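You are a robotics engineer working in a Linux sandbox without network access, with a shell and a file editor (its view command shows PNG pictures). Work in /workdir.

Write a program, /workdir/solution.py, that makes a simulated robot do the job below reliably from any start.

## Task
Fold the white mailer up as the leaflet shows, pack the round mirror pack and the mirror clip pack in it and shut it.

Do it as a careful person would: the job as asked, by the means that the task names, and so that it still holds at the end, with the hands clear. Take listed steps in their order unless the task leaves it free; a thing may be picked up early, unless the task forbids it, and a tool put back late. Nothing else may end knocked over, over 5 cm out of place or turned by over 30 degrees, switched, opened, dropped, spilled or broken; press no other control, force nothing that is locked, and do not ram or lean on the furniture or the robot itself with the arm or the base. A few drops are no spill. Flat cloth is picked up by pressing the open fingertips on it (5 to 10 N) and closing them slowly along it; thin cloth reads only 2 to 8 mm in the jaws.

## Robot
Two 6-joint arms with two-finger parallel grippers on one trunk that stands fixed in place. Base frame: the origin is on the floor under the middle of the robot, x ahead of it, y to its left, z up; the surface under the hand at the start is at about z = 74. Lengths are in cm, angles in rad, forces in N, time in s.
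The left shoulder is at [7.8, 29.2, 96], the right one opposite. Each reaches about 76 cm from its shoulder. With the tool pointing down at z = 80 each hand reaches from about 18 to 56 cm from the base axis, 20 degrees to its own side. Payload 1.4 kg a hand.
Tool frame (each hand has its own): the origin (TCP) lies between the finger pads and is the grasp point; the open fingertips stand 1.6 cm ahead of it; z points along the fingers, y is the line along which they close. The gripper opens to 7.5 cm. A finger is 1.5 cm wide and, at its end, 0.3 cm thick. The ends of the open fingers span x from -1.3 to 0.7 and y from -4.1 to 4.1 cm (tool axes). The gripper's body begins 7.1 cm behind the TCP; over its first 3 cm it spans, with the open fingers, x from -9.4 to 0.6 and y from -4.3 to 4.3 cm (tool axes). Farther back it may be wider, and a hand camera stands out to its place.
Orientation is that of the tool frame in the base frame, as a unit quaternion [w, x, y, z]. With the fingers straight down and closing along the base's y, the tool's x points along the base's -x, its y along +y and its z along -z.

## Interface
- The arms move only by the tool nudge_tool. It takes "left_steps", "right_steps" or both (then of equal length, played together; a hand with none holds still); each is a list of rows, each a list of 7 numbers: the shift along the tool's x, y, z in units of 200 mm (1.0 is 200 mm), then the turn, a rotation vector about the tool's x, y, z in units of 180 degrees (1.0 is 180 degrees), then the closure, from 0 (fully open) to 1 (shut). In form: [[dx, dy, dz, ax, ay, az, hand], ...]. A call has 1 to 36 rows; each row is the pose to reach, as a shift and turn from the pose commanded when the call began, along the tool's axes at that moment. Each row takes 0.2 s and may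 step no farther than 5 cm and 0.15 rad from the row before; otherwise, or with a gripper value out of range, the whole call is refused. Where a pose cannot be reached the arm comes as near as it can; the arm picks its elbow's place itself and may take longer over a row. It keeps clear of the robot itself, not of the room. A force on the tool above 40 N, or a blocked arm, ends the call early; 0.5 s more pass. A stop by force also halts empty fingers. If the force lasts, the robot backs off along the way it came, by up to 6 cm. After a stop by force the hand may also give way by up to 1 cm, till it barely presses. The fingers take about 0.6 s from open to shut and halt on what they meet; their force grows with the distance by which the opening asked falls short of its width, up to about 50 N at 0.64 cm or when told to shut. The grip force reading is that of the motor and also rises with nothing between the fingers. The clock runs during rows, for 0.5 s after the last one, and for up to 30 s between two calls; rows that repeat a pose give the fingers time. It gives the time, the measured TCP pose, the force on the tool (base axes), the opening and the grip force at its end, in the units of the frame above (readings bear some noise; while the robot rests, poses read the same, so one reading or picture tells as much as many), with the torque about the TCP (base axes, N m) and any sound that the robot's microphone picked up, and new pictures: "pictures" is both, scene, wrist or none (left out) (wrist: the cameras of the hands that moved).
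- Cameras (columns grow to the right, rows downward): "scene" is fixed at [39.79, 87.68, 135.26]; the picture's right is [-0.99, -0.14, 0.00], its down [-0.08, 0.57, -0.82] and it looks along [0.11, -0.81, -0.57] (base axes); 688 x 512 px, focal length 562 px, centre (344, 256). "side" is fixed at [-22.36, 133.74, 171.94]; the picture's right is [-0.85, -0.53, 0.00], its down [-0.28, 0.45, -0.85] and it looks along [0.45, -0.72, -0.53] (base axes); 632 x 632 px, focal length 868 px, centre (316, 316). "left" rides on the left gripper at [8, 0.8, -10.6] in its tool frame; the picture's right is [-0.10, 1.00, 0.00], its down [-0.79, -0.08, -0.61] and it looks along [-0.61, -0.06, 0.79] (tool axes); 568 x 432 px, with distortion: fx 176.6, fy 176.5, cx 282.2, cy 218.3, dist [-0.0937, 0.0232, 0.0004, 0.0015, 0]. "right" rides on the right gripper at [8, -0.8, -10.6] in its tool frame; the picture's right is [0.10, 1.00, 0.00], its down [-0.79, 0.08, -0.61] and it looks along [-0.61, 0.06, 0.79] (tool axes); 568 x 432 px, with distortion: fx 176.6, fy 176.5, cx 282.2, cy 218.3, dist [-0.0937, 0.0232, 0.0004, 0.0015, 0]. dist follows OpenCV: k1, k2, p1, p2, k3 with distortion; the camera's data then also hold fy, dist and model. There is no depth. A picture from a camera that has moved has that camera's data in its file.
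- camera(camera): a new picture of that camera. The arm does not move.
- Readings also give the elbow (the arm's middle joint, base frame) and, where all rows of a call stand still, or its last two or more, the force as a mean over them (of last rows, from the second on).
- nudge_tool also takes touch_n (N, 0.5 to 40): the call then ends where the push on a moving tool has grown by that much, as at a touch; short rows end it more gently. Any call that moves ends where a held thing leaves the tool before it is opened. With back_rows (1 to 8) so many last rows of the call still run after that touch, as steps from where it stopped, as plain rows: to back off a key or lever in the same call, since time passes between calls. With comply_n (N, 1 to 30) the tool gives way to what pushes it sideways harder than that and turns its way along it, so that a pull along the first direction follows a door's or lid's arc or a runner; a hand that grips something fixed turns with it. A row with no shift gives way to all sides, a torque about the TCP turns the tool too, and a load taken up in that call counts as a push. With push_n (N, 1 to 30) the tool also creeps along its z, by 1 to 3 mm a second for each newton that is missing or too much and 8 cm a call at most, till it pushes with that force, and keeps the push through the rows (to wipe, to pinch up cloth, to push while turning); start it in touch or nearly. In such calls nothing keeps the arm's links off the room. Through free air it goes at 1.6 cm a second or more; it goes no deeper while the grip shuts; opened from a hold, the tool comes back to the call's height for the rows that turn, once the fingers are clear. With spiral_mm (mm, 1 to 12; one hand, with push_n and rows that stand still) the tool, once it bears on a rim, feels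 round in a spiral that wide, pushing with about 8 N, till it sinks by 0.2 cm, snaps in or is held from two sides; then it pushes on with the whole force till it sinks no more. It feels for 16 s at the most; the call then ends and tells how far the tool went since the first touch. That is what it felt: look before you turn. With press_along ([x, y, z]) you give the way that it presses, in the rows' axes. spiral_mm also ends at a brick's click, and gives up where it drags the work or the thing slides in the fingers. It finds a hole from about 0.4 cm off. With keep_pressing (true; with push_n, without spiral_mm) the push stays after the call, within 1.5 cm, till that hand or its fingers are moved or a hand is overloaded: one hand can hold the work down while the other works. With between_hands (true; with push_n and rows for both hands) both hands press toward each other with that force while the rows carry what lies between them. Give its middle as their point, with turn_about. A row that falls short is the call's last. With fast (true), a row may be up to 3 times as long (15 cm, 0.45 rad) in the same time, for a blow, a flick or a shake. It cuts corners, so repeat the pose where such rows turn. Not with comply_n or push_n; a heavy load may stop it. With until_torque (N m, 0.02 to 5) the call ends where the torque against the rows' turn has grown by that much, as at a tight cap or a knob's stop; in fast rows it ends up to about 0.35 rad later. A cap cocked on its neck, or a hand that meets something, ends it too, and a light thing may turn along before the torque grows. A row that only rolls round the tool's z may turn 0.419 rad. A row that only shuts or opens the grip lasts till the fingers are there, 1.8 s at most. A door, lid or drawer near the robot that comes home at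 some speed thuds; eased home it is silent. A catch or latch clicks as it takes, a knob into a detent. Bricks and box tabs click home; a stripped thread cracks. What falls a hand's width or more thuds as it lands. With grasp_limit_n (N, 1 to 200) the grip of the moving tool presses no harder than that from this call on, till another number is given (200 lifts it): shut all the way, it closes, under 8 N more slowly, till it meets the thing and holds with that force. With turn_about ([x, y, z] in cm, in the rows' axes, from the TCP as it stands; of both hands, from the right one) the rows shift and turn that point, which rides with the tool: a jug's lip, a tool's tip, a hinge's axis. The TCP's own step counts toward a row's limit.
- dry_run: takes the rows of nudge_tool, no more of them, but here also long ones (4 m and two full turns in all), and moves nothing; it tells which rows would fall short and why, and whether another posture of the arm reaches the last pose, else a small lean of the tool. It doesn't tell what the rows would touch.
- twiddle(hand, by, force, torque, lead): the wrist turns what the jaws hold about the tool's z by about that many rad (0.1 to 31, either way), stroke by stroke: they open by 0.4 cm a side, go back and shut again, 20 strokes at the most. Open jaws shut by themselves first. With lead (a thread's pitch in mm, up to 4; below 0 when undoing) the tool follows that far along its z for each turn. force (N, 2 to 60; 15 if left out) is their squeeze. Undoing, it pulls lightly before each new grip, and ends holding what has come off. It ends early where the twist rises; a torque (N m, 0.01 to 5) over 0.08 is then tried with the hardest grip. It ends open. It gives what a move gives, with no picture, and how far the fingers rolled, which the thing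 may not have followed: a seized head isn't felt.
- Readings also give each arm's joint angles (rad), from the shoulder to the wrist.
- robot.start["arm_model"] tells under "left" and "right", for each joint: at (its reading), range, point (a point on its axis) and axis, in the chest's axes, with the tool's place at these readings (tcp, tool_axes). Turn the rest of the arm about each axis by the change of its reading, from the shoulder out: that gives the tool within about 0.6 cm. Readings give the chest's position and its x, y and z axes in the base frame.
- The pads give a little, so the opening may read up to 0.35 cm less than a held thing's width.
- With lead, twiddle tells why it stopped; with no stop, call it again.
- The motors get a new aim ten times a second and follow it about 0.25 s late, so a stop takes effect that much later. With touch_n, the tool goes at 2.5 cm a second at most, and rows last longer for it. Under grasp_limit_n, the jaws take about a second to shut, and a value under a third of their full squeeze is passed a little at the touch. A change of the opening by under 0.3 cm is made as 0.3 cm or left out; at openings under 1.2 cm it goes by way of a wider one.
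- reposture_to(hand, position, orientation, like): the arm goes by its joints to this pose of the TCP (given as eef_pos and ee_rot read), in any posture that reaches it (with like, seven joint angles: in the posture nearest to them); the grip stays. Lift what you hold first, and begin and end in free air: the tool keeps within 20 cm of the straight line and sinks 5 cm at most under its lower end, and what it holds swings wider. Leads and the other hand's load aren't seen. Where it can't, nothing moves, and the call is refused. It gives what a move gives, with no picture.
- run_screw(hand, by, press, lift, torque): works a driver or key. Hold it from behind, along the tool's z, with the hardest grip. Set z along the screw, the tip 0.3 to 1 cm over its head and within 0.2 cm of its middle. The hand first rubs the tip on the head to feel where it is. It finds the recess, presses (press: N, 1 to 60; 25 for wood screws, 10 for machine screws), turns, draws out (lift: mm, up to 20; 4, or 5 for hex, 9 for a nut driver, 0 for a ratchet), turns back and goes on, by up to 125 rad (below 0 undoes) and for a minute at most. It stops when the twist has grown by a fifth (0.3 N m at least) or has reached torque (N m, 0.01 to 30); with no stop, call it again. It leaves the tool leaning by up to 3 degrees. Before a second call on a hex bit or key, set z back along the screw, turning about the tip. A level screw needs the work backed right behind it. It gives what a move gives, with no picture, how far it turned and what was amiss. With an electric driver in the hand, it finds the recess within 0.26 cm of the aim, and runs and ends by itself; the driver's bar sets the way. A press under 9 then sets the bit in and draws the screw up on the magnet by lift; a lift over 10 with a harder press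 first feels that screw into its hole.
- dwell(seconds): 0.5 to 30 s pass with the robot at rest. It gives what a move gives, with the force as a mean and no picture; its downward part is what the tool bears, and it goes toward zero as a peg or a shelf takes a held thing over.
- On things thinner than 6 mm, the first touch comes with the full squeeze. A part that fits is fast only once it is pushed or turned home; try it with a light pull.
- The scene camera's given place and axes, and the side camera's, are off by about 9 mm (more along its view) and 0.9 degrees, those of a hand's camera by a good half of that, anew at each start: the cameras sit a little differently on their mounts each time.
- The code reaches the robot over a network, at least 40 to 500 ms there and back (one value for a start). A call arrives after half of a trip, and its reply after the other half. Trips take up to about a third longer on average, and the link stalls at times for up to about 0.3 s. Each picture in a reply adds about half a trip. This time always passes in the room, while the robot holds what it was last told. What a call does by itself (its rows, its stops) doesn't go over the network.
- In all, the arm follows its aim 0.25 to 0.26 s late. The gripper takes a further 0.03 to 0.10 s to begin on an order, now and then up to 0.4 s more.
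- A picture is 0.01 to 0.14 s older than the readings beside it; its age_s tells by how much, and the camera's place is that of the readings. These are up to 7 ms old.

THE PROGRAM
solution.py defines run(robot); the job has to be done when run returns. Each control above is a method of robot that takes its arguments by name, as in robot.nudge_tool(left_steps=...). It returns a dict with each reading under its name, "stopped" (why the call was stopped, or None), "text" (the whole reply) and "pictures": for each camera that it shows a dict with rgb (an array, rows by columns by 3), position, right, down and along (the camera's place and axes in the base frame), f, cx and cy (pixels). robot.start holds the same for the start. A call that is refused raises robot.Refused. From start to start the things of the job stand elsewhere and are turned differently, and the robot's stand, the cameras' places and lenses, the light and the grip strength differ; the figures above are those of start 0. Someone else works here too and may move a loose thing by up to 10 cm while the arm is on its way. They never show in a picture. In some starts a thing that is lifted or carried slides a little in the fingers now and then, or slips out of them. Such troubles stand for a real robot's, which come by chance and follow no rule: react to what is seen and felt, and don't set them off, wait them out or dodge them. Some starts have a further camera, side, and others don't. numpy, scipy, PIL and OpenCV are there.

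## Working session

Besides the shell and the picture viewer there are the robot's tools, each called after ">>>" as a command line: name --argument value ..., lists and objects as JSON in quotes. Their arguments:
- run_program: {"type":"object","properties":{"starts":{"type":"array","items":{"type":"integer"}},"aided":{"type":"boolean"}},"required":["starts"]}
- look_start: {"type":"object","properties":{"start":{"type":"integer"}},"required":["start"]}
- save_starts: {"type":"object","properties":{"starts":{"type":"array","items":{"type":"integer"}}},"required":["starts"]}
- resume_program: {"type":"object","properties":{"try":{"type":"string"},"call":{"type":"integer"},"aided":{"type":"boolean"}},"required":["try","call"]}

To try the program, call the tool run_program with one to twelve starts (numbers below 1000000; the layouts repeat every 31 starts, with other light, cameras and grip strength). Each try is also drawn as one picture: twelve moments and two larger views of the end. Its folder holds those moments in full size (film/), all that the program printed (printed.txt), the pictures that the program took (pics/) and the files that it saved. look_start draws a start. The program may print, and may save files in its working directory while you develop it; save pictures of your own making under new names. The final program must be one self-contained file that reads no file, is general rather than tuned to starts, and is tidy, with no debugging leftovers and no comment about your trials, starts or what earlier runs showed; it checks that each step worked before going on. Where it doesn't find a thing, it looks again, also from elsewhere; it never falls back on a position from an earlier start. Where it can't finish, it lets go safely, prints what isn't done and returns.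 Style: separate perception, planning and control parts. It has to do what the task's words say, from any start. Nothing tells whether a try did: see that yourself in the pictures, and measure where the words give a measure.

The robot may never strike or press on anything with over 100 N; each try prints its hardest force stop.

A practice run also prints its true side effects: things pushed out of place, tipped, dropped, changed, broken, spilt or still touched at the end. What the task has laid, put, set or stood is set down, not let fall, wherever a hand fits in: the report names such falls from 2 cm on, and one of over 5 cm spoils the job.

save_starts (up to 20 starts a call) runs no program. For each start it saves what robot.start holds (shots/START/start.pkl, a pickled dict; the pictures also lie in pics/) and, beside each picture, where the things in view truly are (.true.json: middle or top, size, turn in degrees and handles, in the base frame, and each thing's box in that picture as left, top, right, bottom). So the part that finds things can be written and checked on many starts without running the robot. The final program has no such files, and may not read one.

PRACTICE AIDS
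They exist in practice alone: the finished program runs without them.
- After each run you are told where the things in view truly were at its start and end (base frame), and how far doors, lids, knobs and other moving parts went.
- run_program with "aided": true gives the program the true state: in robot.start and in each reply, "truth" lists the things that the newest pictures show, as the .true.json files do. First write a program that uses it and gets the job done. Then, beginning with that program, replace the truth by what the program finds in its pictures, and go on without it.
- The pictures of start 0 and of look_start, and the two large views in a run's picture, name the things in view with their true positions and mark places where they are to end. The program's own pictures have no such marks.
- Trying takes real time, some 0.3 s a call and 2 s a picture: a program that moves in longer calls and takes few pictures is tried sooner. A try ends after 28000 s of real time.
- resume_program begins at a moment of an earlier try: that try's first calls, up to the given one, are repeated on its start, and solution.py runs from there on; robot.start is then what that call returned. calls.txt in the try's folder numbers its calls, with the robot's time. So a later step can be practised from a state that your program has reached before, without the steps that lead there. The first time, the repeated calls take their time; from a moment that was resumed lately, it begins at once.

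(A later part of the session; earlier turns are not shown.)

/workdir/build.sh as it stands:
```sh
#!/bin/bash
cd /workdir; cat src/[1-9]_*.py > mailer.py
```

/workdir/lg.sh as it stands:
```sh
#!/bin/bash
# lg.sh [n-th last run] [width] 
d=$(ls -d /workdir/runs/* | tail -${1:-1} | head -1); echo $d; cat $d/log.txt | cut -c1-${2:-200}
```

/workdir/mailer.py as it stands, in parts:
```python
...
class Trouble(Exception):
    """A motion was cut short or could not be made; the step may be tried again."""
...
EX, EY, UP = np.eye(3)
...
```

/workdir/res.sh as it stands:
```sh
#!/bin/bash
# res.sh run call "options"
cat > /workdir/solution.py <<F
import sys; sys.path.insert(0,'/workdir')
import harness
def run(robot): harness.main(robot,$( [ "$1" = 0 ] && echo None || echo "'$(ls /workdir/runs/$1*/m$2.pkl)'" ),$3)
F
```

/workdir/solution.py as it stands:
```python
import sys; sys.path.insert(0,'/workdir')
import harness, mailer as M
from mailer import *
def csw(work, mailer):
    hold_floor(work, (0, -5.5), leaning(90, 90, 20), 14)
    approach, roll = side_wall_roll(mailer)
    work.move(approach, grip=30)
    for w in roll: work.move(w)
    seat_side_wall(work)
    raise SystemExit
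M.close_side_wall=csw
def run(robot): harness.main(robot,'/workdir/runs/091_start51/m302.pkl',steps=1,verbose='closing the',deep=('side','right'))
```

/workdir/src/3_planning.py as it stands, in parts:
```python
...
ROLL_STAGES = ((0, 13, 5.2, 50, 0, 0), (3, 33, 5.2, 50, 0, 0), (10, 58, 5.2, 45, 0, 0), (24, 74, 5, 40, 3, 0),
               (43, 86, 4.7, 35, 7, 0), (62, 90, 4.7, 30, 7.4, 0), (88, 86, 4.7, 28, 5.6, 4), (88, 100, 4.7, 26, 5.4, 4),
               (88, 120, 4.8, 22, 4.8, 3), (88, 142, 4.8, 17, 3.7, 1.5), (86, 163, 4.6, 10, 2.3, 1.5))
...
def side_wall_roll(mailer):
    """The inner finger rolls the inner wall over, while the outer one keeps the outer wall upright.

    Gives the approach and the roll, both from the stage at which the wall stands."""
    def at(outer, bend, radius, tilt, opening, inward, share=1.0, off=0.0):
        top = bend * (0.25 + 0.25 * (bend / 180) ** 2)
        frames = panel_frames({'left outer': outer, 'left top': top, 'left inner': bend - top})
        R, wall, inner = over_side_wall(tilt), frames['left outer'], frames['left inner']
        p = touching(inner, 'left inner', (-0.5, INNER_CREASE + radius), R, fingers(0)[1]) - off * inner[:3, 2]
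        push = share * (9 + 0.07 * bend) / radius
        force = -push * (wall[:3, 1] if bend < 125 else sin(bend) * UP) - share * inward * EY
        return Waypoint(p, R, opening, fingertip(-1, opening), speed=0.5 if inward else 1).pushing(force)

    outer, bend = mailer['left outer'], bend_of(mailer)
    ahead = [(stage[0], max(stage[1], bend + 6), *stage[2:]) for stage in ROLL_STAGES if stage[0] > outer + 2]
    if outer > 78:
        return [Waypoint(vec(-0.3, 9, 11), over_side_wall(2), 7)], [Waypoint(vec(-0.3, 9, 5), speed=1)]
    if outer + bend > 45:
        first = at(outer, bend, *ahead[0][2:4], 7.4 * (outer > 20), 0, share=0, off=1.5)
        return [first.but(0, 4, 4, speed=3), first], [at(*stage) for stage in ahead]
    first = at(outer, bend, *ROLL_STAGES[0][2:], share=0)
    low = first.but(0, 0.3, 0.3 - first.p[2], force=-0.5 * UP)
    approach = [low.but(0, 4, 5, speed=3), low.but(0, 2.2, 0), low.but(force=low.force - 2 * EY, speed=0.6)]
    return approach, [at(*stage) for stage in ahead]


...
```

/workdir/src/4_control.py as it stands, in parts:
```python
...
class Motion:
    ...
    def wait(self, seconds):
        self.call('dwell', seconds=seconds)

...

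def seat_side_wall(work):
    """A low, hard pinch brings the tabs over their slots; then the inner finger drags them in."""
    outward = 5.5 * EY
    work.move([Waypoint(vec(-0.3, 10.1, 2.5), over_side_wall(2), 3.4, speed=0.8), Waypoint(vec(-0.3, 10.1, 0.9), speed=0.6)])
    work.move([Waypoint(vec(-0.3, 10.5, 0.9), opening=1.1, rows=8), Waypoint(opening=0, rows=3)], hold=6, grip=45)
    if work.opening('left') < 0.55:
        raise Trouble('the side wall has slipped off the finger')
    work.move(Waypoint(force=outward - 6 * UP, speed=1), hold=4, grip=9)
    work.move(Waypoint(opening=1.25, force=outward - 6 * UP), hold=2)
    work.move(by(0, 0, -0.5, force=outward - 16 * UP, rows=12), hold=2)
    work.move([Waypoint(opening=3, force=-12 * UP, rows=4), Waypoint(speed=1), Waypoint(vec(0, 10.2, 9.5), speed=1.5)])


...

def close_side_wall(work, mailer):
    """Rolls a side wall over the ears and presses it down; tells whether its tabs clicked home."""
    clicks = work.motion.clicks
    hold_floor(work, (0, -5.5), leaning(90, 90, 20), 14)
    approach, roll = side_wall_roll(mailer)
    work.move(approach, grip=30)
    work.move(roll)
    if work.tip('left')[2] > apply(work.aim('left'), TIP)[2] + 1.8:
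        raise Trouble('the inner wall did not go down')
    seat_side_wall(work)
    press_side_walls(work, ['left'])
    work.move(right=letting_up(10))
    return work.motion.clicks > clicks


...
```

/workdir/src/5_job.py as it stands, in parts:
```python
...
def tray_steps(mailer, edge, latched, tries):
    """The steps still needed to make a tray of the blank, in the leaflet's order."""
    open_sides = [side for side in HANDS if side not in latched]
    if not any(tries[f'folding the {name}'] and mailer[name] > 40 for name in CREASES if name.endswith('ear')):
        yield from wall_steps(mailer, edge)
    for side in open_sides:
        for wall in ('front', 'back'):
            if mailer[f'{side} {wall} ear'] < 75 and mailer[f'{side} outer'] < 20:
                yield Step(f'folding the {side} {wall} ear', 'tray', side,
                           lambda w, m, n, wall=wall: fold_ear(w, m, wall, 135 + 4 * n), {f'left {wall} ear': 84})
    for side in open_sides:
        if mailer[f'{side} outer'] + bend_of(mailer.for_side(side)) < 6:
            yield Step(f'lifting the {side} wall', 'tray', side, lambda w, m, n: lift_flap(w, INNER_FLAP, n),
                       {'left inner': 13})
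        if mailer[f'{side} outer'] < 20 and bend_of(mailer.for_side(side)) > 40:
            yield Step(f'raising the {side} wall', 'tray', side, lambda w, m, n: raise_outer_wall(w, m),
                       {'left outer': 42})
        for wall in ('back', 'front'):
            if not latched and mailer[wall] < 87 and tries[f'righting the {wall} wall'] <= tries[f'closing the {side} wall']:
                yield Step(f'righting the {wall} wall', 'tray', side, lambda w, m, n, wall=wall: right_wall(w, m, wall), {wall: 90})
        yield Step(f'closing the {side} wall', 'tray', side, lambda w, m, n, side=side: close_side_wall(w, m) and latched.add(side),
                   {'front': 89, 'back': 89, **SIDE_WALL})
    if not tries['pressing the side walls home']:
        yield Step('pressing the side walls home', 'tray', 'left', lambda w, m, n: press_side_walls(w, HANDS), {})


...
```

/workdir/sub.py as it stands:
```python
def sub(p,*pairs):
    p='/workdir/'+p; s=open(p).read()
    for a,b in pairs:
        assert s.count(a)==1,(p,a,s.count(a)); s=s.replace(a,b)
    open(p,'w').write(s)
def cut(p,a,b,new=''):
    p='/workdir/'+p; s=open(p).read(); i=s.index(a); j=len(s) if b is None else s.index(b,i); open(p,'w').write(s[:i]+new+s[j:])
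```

```bash
cd /workdir && python - <<'E'
from sub import *
sub('src/4_control.py',
("""def seat_side_wall(work):""","""def seat_side_wall(work, tries):"""),
("    outward = 5.5 * EY\n","    outward = min(5.5 + 2 * tries, 10) * EY\n"),
("""        raise Trouble('the side wall has slipped off the finger')
""","""        raise Trouble('the side wall has slipped off the finger')
    work.wait(1 + 6 * tries)
"""),
("def close_side_wall(work, mailer):","def close_side_wall(work, mailer, tries):"),
("    seat_side_wall(work)\n","    seat_side_wall(work, tries)\n"))
sub('src/5_job.py',("close_side_wall(w, m) and","close_side_wall(w, m, n) and"))
E
./build.sh; ./res.sh 098 394 "steps=2,stop_at='pressing',verbose=' right wall',deep=('right',)"
```

```text
(no output)
```

>>> resume_program --try "098_start51" --call 394 --aided true

```text
start 51: the program ran to its end; ended at 1197 s after 60 calls; force stops 0; side effects: none; picture: runs/100_start51/film.png
truly, at the start (base frame, cm): white mailer middle [39.7, 22.3, 74.1], turned -55.0 degrees; round mirror pack middle [35.0, 51.2, 75.0], turned -180.0 degrees; white mailer inside top [40.0, 22.6, 74.3], turned -55.0 degrees; mirror clip pack middle [43.4, -19.6, 75.0], turned -35.0 degrees; white mailer left wall top middle [29.3, 36.9, 74.1], turned to 0.0 degrees (shut 90.0, open 0.0); white mailer left outer wall middle [31.4, 33.9, 74.1], turned to 0.0 degrees (shut 90.0, open 0.0); white mailer left inner wall middle [27.2, 39.9, 74.1], turned to 0.0 degrees (shut 90.0, open 0.0); white mailer left back ear middle [39.9, 39.0, 74.1], turned to 0.0 degrees (shut 90.0, open 0.0); white mailer left front ear middle [23.8, 27.6, 74.1], turned to -0.0 degrees (shut 90.0, open 0.0); white mailer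 left lid wing middle [48.9, 43.9, 74.1], turned to 0.0 degrees (shut 90.0, open 0.0); white mailer back wall middle [47.8, 28.1, 74.1], turned to -0.0 degrees (shut 90.0, open 0.0); white mailer front wall middle [31.5, 16.5, 74.1], turned to 0.0 degrees (shut 90.0, open 0.0); white mailer lid middle [55.8, 33.8, 74.1], turned to 0.0 degrees (shut 90.0, open 0.0); white mailer right outer wall middle [47.9, 10.7, 74.1], turned to 0.0 degrees (shut 90.0, open 0.0); white mailer right back ear middle [55.5, 17.0, 74.1], turned to 0.0 degrees (shut 90.0, open 0.0); white mailer tuck flap middle [63.6, 39.3, 74.1], turned to -0.0 degrees (shut 90.0, open 0.0)
truly, at the end (base frame, cm): white mailer middle [39.3, -0.6, 74.1], turned -92.0 degrees; round mirror pack middle [35.6, 53.1, 75.0], turned 159.0 degrees; white mailer inside top [39.7, -0.6, 74.3], turned -92.0 degrees; mirror clip pack middle [35.4, -43.6, 75.0], turned 19.0 degrees; white mailer right wall top middle [38.9, -15.8, 79.7], turned to 34.1 degrees (shut 90.0, open 0.0); white mailer right inner wall middle [39.0, -12.6, 81.0], turned to 78.6 degrees (shut 90.0, open 0.0); white mailer left wall top middle [39.6, 9.9, 80.8], turned to 91.1 degrees (shut 90.0, open 0.0); white mailer right front ear middle [35.4, -11.0, 77.4], turned to 90.1 degrees (shut 90.0, open 0.0); white mailer right outer wall middle [38.9, -13.6, 76.7], turned to 50.4 degrees (shut 90.0, open 0.0); white mailer left outer wall middle [39.6, 10.2, 77.5], turned to 89.6 degrees (shut 90.0, open 0.0); white mailer left lid wing middle [49.1, 11.2, 86.8], turned to 16.0 degrees (shut 90.0, open 0.0); white mailer left inner wall middle [39.6, 9.5, 77.5], turned to 88.2 degrees (shut 90.0, open 0.0); white mailer right lid wing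 middle [49.1, -13.1, 86.4], turned to -1.5 degrees (shut 90.0, open 0.0); white mailer right back ear middle [42.6, -11.3, 77.3], turned to 87.6 degrees (shut 90.0, open 0.0); white mailer front wall middle [32.6, -0.4, 77.5], turned to 90.1 degrees (shut 90.0, open 0.0); white mailer lid middle [49.3, -0.9, 86.4], turned to -32.3 degrees (shut 90.0, open 0.0)
truly, parts that move: white mailer left wall top turns from 90 (shut) to 0 (open) degrees: 0 at the start, 0 to 91.6 on the way, 91.1 at the end; white mailer left outer wall turns from 90 (shut) to 0 (open) degrees: 0 at the start, 0 to 89.6 on the way, 89.6 at the end; white mailer left inner wall turns from 90 (shut) to 0 (open) degrees: 0 at the start, 0 to 88.2 on the way, 88.2 at the end; white mailer left back ear turns from 90 (shut) to 0 (open) degrees: 0 at the start, 0 to 89.6 on the way, 89.6 at the end; white mailer left front ear turns from 90 (shut) to 0 (open) degrees: -0 at the start, -0 to -0 on the way, -0 at the end; white mailer left lid wing turns from 90 (shut) to 0 (open) degrees: 0 at the start, 0 to 16 on the way, 16 at the end; white mailer back wall turns from 90 (shut) to 0 (open) degrees: -0 at the start, -0 to 91.2 on the way, 90.5 at the end; white mailer front wall turns from 90 (shut) to 0 (open) degrees: 0 at the start, 0 to 90.1 on the way, 90.1 at the end
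Trouble with closing the right wall: the inner wall did not go down
```

```bash
cd /workdir; ./lg.sh
```

```text
/workdir/runs/100_start51
[399 1079]    (40.3 0.1 -0.2)  
[399 1079] == closing the right wall 3
[401 1087]     . r [-0.1 -5.5  0.3] err [-0.1  0.   0.3] F [ 0.  0. 20.] o 0.07 >>  
[403 1091]     . l [-0.2 14.4  7.2] err [ 0.   0.1 -0. ] F [-0.  1.  2.] o 7.44 >>  
[405 1096]     . l [-0.5  9.3  5.2] err [-0.  -0.6  2.7] rot [-7.  3.  0.] F [-6. 15. 15.] o 5.74 >>  b=91 rfe=93 rbe=140 ro=75 rt=-8 ri=121
[405 1096] PRINT Trouble with closing the right wall: the inner wall did not go down
[407 1098]     . l [39.5  9.4  3.8] err [-0.3  0.3 -1.4] rot [3. 1. 0.] F [ 0.  0. -1.] o 7.47 >>  rbe=89 ro=64 rt=4 ri=78
[409 1101]     . l [39.2 11.1 11.9] err [ 0.1 -0.   0. ] F [-2. -1. -3.] o 7.44 >>  ro=51 ri=78
[411 1102]     . l [39.1 11.1 15.2] err [ 0.  -0.   0.2] F [-2. -0. -4.] o 7.44 >>  
[413 1104]     . l [40.2  5.5  0.5] err [ 0.  -0.2  0.2] F [-1.  1.  7.] o 0.07 >>  
[415 1107]     . l [40.2  7.9  7. ] err [ 0.1 -0.1  0.1] F [ 0. -1. -2.] o 0.07 >>  
[417 1108]     . l [40.3  7.8 15.2] err [ 0.1 -0.2  0.3] F [-1. -0. -3.] o 0.07 >>  
[422 1113]    (40.3 0.1 -0.2) rbe=88 rt=42 ri=43 
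[422 1113] == closing the right wall 4
[424 1123]     . r [-0.1 -5.5  0.3] err [-0.1 -0.   0.3] F [-0.  0. 20.] o 0.07 >>  
[426 1126]     . l [-0.2 16.8  8.7] err [ 0.   0.1 -0. ] F [1. 1. 3.] o 7.44 >>  
[428 1133]     . l [-0.4  9.5  2.6] err [ 0.  -0.3  0.1] F [-5.  4.  2.] o 2.26 >>  rfe=90 rbe=90 ro=90 rt=26 ri=134
[430 1135]     . l [-0.2  9.4  1.2] err [ 0.1 -0.7  0.3] F [ 1. -0.  2.] o 3.37 >>  rt=25 ri=132
[432 1140]     . l [-0.2 10.3  1.1] err [ 0.1 -0.2  0.2] F [ 4. -4. -2.] o 0.85 >>  rt=57 ri=122
[435 1168]     . l [-0.2 11.   1. ] err [0.1 0.5 0.1] F [ -2. -12.   9.] o 0.85 >>  rt=59 ri=121
[437 1169]     . l [-0.2 11.2  0.7] err [ 0.1  0.7 -0.2] rot [ 2. -0.  0.] F [ -1. -11.   8.] o 1.33 >>  rt=60 ri=120
[439 1173]     . l [-0.4 11.3 -0.1] err [-0.1  0.8 -0.5] rot [ 2. -0.  0.] F [ -2. -10.  16.] o 1.33 >>  l=-39
[441 1177]     . l [0.  9.7 9.7] err [ 0.  -0.5  0.2] F [-0.  1. -2.] o 3.0 >>  l=-32 rfe=89 rbe=88 ro=52 rt=34 ri=79
[443 1182]     . l [-0.   9.7  9.7] err [-0.  -0.5  0.2] F [ 0. -1. -3.] o 0.0 >>  
[445 1186]     . l [-0.2 10.   6.7] err [-0.2 -0.2 -0.4] F [ 1. -0. 22.] o 0.0 >>  ro=50 ri=85
[447 1188]     . l [ 0.   9.7 11.4] err [ 0.  -0.5  0.3] F [-2.  1. -3.] o 0.0 >>  ri=79
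[449 1191]     . r [-0.  -5.1 10.2] err [-0.   0.4  0.2] F [ 0.  1. -3.] o 0.07 >>  
[454 1196]    (40.4 -0.0 -0.3) rbe=85 ri=71 
[454 1196] END
```

```bash
cd /workdir && python - <<'E'
from sub import *
sub('src/3_planning.py',
("""    ahead = [(stage[0], max(stage[1], bend + 6), *stage[2:]) for stage in ROLL_STAGES if stage[0] > outer + 2]
""","""    ahead = [stage for stage in ROLL_STAGES if stage[0] > outer + 2 and stage[0] + stage[1] > min(outer + bend, 140) + 8]
"""),
("(62, 90, 4.7, 30, 7.4, 0), (88, 86, 4.7, 28, 5.6, 4), (88, 100, 4.7, 26, 5.4, 4)","(62, 88, 4.7, 38, 7.4, 0), (88, 84, 4.7, 36, 6, 4), (88, 100, 4.7, 28, 5.4, 4)"),
("(43, 86, 4.7, 35, 7, 0)","(43, 86, 4.7, 38, 7, 0)"))
E
./build.sh; ./res.sh 091 322 "steps=4,stop_at='pressing',verbose=' right wall',deep=('right',)"
```

```text
(no output)
```

>>> resume_program --try "091_start51" --call 322 --aided true

```text
start 51: the program ran to its end; ended at 1107 s after 94 calls; force stops 1, the hardest at 40 N; side effects: none; picture: runs/101_start51/film.png
truly, at the start (base frame, cm): white mailer middle [39.7, 22.3, 74.1], turned -55.0 degrees; round mirror pack middle [35.0, 51.2, 75.0], turned -180.0 degrees; white mailer inside top [40.0, 22.6, 74.3], turned -55.0 degrees; mirror clip pack middle [43.4, -19.6, 75.0], turned -35.0 degrees; white mailer left wall top middle [29.3, 36.9, 74.1], turned to 0.0 degrees (shut 90.0, open 0.0); white mailer left outer wall middle [31.4, 33.9, 74.1], turned to 0.0 degrees (shut 90.0, open 0.0); white mailer left inner wall middle [27.2, 39.9, 74.1], turned to 0.0 degrees (shut 90.0, open 0.0); white mailer left back ear middle [39.9, 39.0, 74.1], turned to 0.0 degrees (shut 90.0, open 0.0); white mailer left front ear middle [23.8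, 27.6, 74.1], turned to -0.0 degrees (shut 90.0, open 0.0); white mailer left lid wing middle [48.9, 43.9, 74.1], turned to 0.0 degrees (shut 90.0, open 0.0); white mailer back wall middle [47.8, 28.1, 74.1], turned to -0.0 degrees (shut 90.0, open 0.0); white mailer front wall middle [31.5, 16.5, 74.1], turned to 0.0 degrees (shut 90.0, open 0.0); white mailer lid middle [55.8, 33.8, 74.1], turned to 0.0 degrees (shut 90.0, open 0.0); white mailer right outer wall middle [47.9, 10.7, 74.1], turned to 0.0 degrees (shut 90.0, open 0.0); white mailer right back ear middle [55.5, 17.0, 74.1], turned to 0.0 degrees (shut 90.0, open 0.0); white mailer tuck flap middle [63.6, 39.3, 74.1], turned to -0.0 degrees (shut 90.0, open 0.0)
truly, at the end (base frame, cm): white mailer middle [39.3, -0.8, 74.1], turned -91.0 degrees; round mirror pack middle [35.6, 53.1, 75.0], turned 159.0 degrees; white mailer inside top [39.7, -0.8, 74.3], turned -91.0 degrees; mirror clip pack middle [35.4, -43.6, 75.0], turned 19.0 degrees; white mailer right wall top middle [39.0, -15.9, 79.7], turned to 34.1 degrees (shut 90.0, open 0.0); white mailer right inner wall middle [39.0, -12.7, 80.9], turned to 79.4 degrees (shut 90.0, open 0.0); white mailer left wall top middle [39.5, 9.7, 80.8], turned to 92.2 degrees (shut 90.0, open 0.0); white mailer right front ear middle [35.5, -11.2, 77.3], turned to 90.7 degrees (shut 90.0, open 0.0); white mailer right outer wall middle [39.0, -13.8, 76.8], turned to 50.7 degrees (shut 90.0, open 0.0); white mailer left outer wall middle [39.5, 10.1, 77.5], turned to 89.6 degrees (shut 90.0, open 0.0); white mailer left lid wing middle [49.3, 11.1, 86.8], turned to 16.0 degrees (shut 90.0, open 0.0); white mailer left inner wall middle [39.5, 9.3, 77.5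], turned to 87.2 degrees (shut 90.0, open 0.0); white mailer right lid wing middle [49.4, -13.2, 86.4], turned to -1.2 degrees (shut 90.0, open 0.0); white mailer right back ear middle [42.8, -11.4, 77.4], turned to 89.4 degrees (shut 90.0, open 0.0); white mailer front wall middle [32.7, -0.7, 77.5], turned to 90.7 degrees (shut 90.0, open 0.0); white mailer lid middle [49.5, -1.0, 86.3], turned to -32.2 degrees (shut 90.0, open 0.0)
truly, parts that move: white mailer left wall top turns from 90 (shut) to 0 (open) degrees: 0 at the start, 0 to 92.7 on the way, 92.2 at the end; white mailer left outer wall turns from 90 (shut) to 0 (open) degrees: 0 at the start, 0 to 89.6 on the way, 89.6 at the end; white mailer left inner wall turns from 90 (shut) to 0 (open) degrees: 0 at the start, 0 to 87.2 on the way, 87.2 at the end; white mailer left back ear turns from 90 (shut) to 0 (open) degrees: 0 at the start, 0 to 89.6 on the way, 89.6 at the end; white mailer left front ear turns from 90 (shut) to 0 (open) degrees: -0 at the start, -0 to 89.6 on the way, 89.6 at the end; white mailer left lid wing turns from 90 (shut) to 0 (open) degrees: 0 at the start, 0 to 16 on the way, 16 at the end; white mailer back wall turns from 90 (shut) to 0 (open) degrees: -0 at the start, -0 to 89.7 on the way, 89.4 at the end; white mailer front wall turns from 90 (shut) to 0 (open) degrees: 0 at the start, 0 to 91 on the way, 90.7 at the end
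```

```bash
cd /workdir; ./lg.sh
```

```text
/workdir/runs/101_start51
[327 877]    (40.2 0.2 0.3)  
[327 877] == folding the right front ear 1
[337 918]    (40.3 0.2 0.2) rfe=92 
[337 918] == folding the right back ear 1
[348 962]    (40.3 0.2 0.3) rbe=91 
[348 962] == closing the right wall 1
[350 971]     . r [-0.2 -5.6  0.3] err [-0.2 -0.1  0.3] F [-1. -0. 20.] o 0.07 >>  
[352 976]     . l [-0.8 23.2  0.4] err [-0.3 -0.6  0.1] F [ 4.  3. -4.] o 0.0 >>  
[354 987]   ! stopped in row 6 (right hand): the held thing left the tool; the commanded pose is now the measured one
[354 987]   STOP stopped in row 6 (right hand): the held thing left the tool; the commanded pose is now the measured one
[356 988]     . l [-0.4  9.7  2.7] err [ 0.  -0.2  0.2] F [ 0.  1. -1.] o 2.29 >>  rfe=90 rbe=90 ro=90 rt=22 ri=136
[358 991]     . l [-0.1  9.3  1.3] err [ 0.2 -0.8  0.4] rot [-2. -0.  0.] F [ 0. -1.  4.] o 3.37 >>  rt=16 ri=138
[360 995]     . l [-0.1 10.5  1. ] err [ 0.2 -0.   0.1] F [ 6. -5. -2.] o 0.85 >>  rt=57 ri=122
[363 1006]     . l [-0.1 11.   0.9] err [0.2 0.5 0. ] F [-1. -8. 10.] o 0.85 >>  rt=58 ri=121
[365 1007]     . l [-0.2 11.2  0.5] err [ 0.1  0.7 -0.4] rot [ 2. -0.  0.] F [-0. -7.  6.] o 1.33 >>  rt=59 ri=120
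[367 1011]     . l [-0.2 11.2 -0.1] err [ 0.1  0.7 -0.5] rot [ 2. -0.  0.] F [-2. -6. 18.] o 1.29 >>  l=-33
[369 1015]     . l [-0.1  9.9  9.7] err [-0.1 -0.3  0.2] F [-2.  1. -3.] o 3.0 >>  l=-32 rfe=89 rbe=89 ro=52 rt=34 ri=80
[371 1019]     . l [-0.2  9.9  9.9] err [-0.2 -0.3  0.4] F [-1.  1. -3.] o 0.0 >>  
[373 1023]     . l [-0.3 10.   6.6] err [-0.3 -0.2 -0.5] F [-1.  2. 22.] o 0.0 >>  rfe=90 rbe=90 ro=51 ri=86
[375 1026]     . l [ 0.1  9.7 11.3] err [ 0.1 -0.5  0.2] F [-1.  0. -3.] o 0.0 >>  rbe=89 ri=79
[377 1029]     . r [ 0.  -5.1 10.1] err [0.  0.4 0.1] F [-0. -1. -2.] o 0.07 >>  
[384 1035]    (40.4 0.1 0.1) ro=51 rt=58 ri=56 
[384 1035] == closing the right wall 2
[386 1045]     . r [-0.1 -5.6  0.3] err [-0.1 -0.1  0.3] F [ 0.  0. 20.] o 0.07 >>  
[388 1049]     . l [-0.2 14.   6.6] err [ 0.   0.2 -0.1] F [0. 1. 3.] o 7.4 >>  
[390 1055]     . l [-0.5  9.6  2.5] err [-0.  -0.3 -0. ] F [-6.  5.  2.] o 2.26 >>  rfe=90 ro=89 rt=45 ri=117
[392 1058]     . l [-0.3  9.6  1.1] err [ 0.  -0.5  0.2] F [ 1. -1.  3.] o 3.37 >>  ri=115
[394 1062]     . l [-0.2 10.4  1. ] err [ 0.1 -0.1  0.1] F [ 6. -5. -2.] o 0.85 >>  ro=90 rt=58 ri=122
[397 1078]     . l [-0.3 11.   0.9] err [0.  0.5 0. ] F [ -2. -11.   9.] o 0.85 >>  rt=59 ri=121
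[399 1080]     . l [-0.3 11.3  0.4] err [ 0.   0.8 -0.5] rot [ 2. -0.  0.] F [-1. -9.  6.] o 1.33 >> (40.5 -0.3 0.5) 
[401 1084]     . l [-0.3 11.4 -0. ] err [ 0.   0.9 -0.4] rot [ 2. -0.  0.] F [-4. -8. 18.] o 1.33 >>  rt=60 ri=120
[403 1088]     . l [-0.2  9.8  9.7] err [-0.2 -0.4  0.2] F [-1.  0. -2.] o 3.0 >>  rfe=89 rbe=89 ro=52 rt=34 ri=80
[405 1092]     . l [-0.2  9.9  9.7] err [-0.2 -0.3  0.2] F [ 1. -0. -3.] o 0.0 >>  
[407 1096]     . l [-0.3 10.   6.7] err [-0.3 -0.2 -0.4] F [ 0.  1. 22.] o 0.0 >>  rfe=90 rbe=90 ro=51 ri=86
[409 1098]     . l [-0.   9.7 11.5] err [-0.  -0.5  0.4] F [ 1.  0. -3.] o 0.0 >>  rbe=89 ri=80
[411 1102]     . r [-0.  -5.1 10.1] err [-0.   0.4  0.1] F [-1. -1. -2.] o 0.07 >>  
[416 1106]    (40.4 -0.1 0.1)  
[416 1106] END
```

```bash
cd /workdir && ls && wc -l src/*.py && cat build.sh res.sh lg.sh && cat solution.py
```

```text
__pycache__
build.sh
chk.py
ctl.py
dev.py
fallback_090.py
feas.py
fk.py
geo.py
harness.py
ident.py
lg.sh
mailer.py
mont.py
old_solution.py
ops.py
pics
res.sh
runs
shots
sm.py
solution.py
src
start0
sub.py
t.py
t10.py
t11.py
t12.py
t13.py
t14.py
t15.py
t16.py
t2.py
t3.py
t4.py
t5.py
t6.py
t7.py
t8.py
t9.py
v
vis.py
x1.py
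   319 src/1_models.py
   453 src/2_perception.py
   497 src/3_planning.py
   492 src/4_control.py
   311 src/5_job.py
  2072 total
#!/bin/bash
cd /workdir; cat src/[1-9]_*.py > mailer.py
#!/bin/bash
# res.sh run call "options"
cat > /workdir/solution.py <<F
import sys; sys.path.insert(0,'/workdir')
import harness
def run(robot): harness.main(robot,$( [ "$1" = 0 ] && echo None || echo "'$(ls /workdir/runs/$1*/m$2.pkl)'" ),$3)
F
#!/bin/bash
# lg.sh [n-th last run] [width] 
d=$(ls -d /workdir/runs/* | tail -${1:-1} | head -1); echo $d; cat $d/log.txt | cut -c1-${2:-200}
import sys; sys.path.insert(0,'/workdir')
import harness
def run(robot): harness.main(robot,'/workdir/runs/091_start51/m322.pkl',steps=4,stop_at='pressing',verbose=' right wall',deep=('right',))
```

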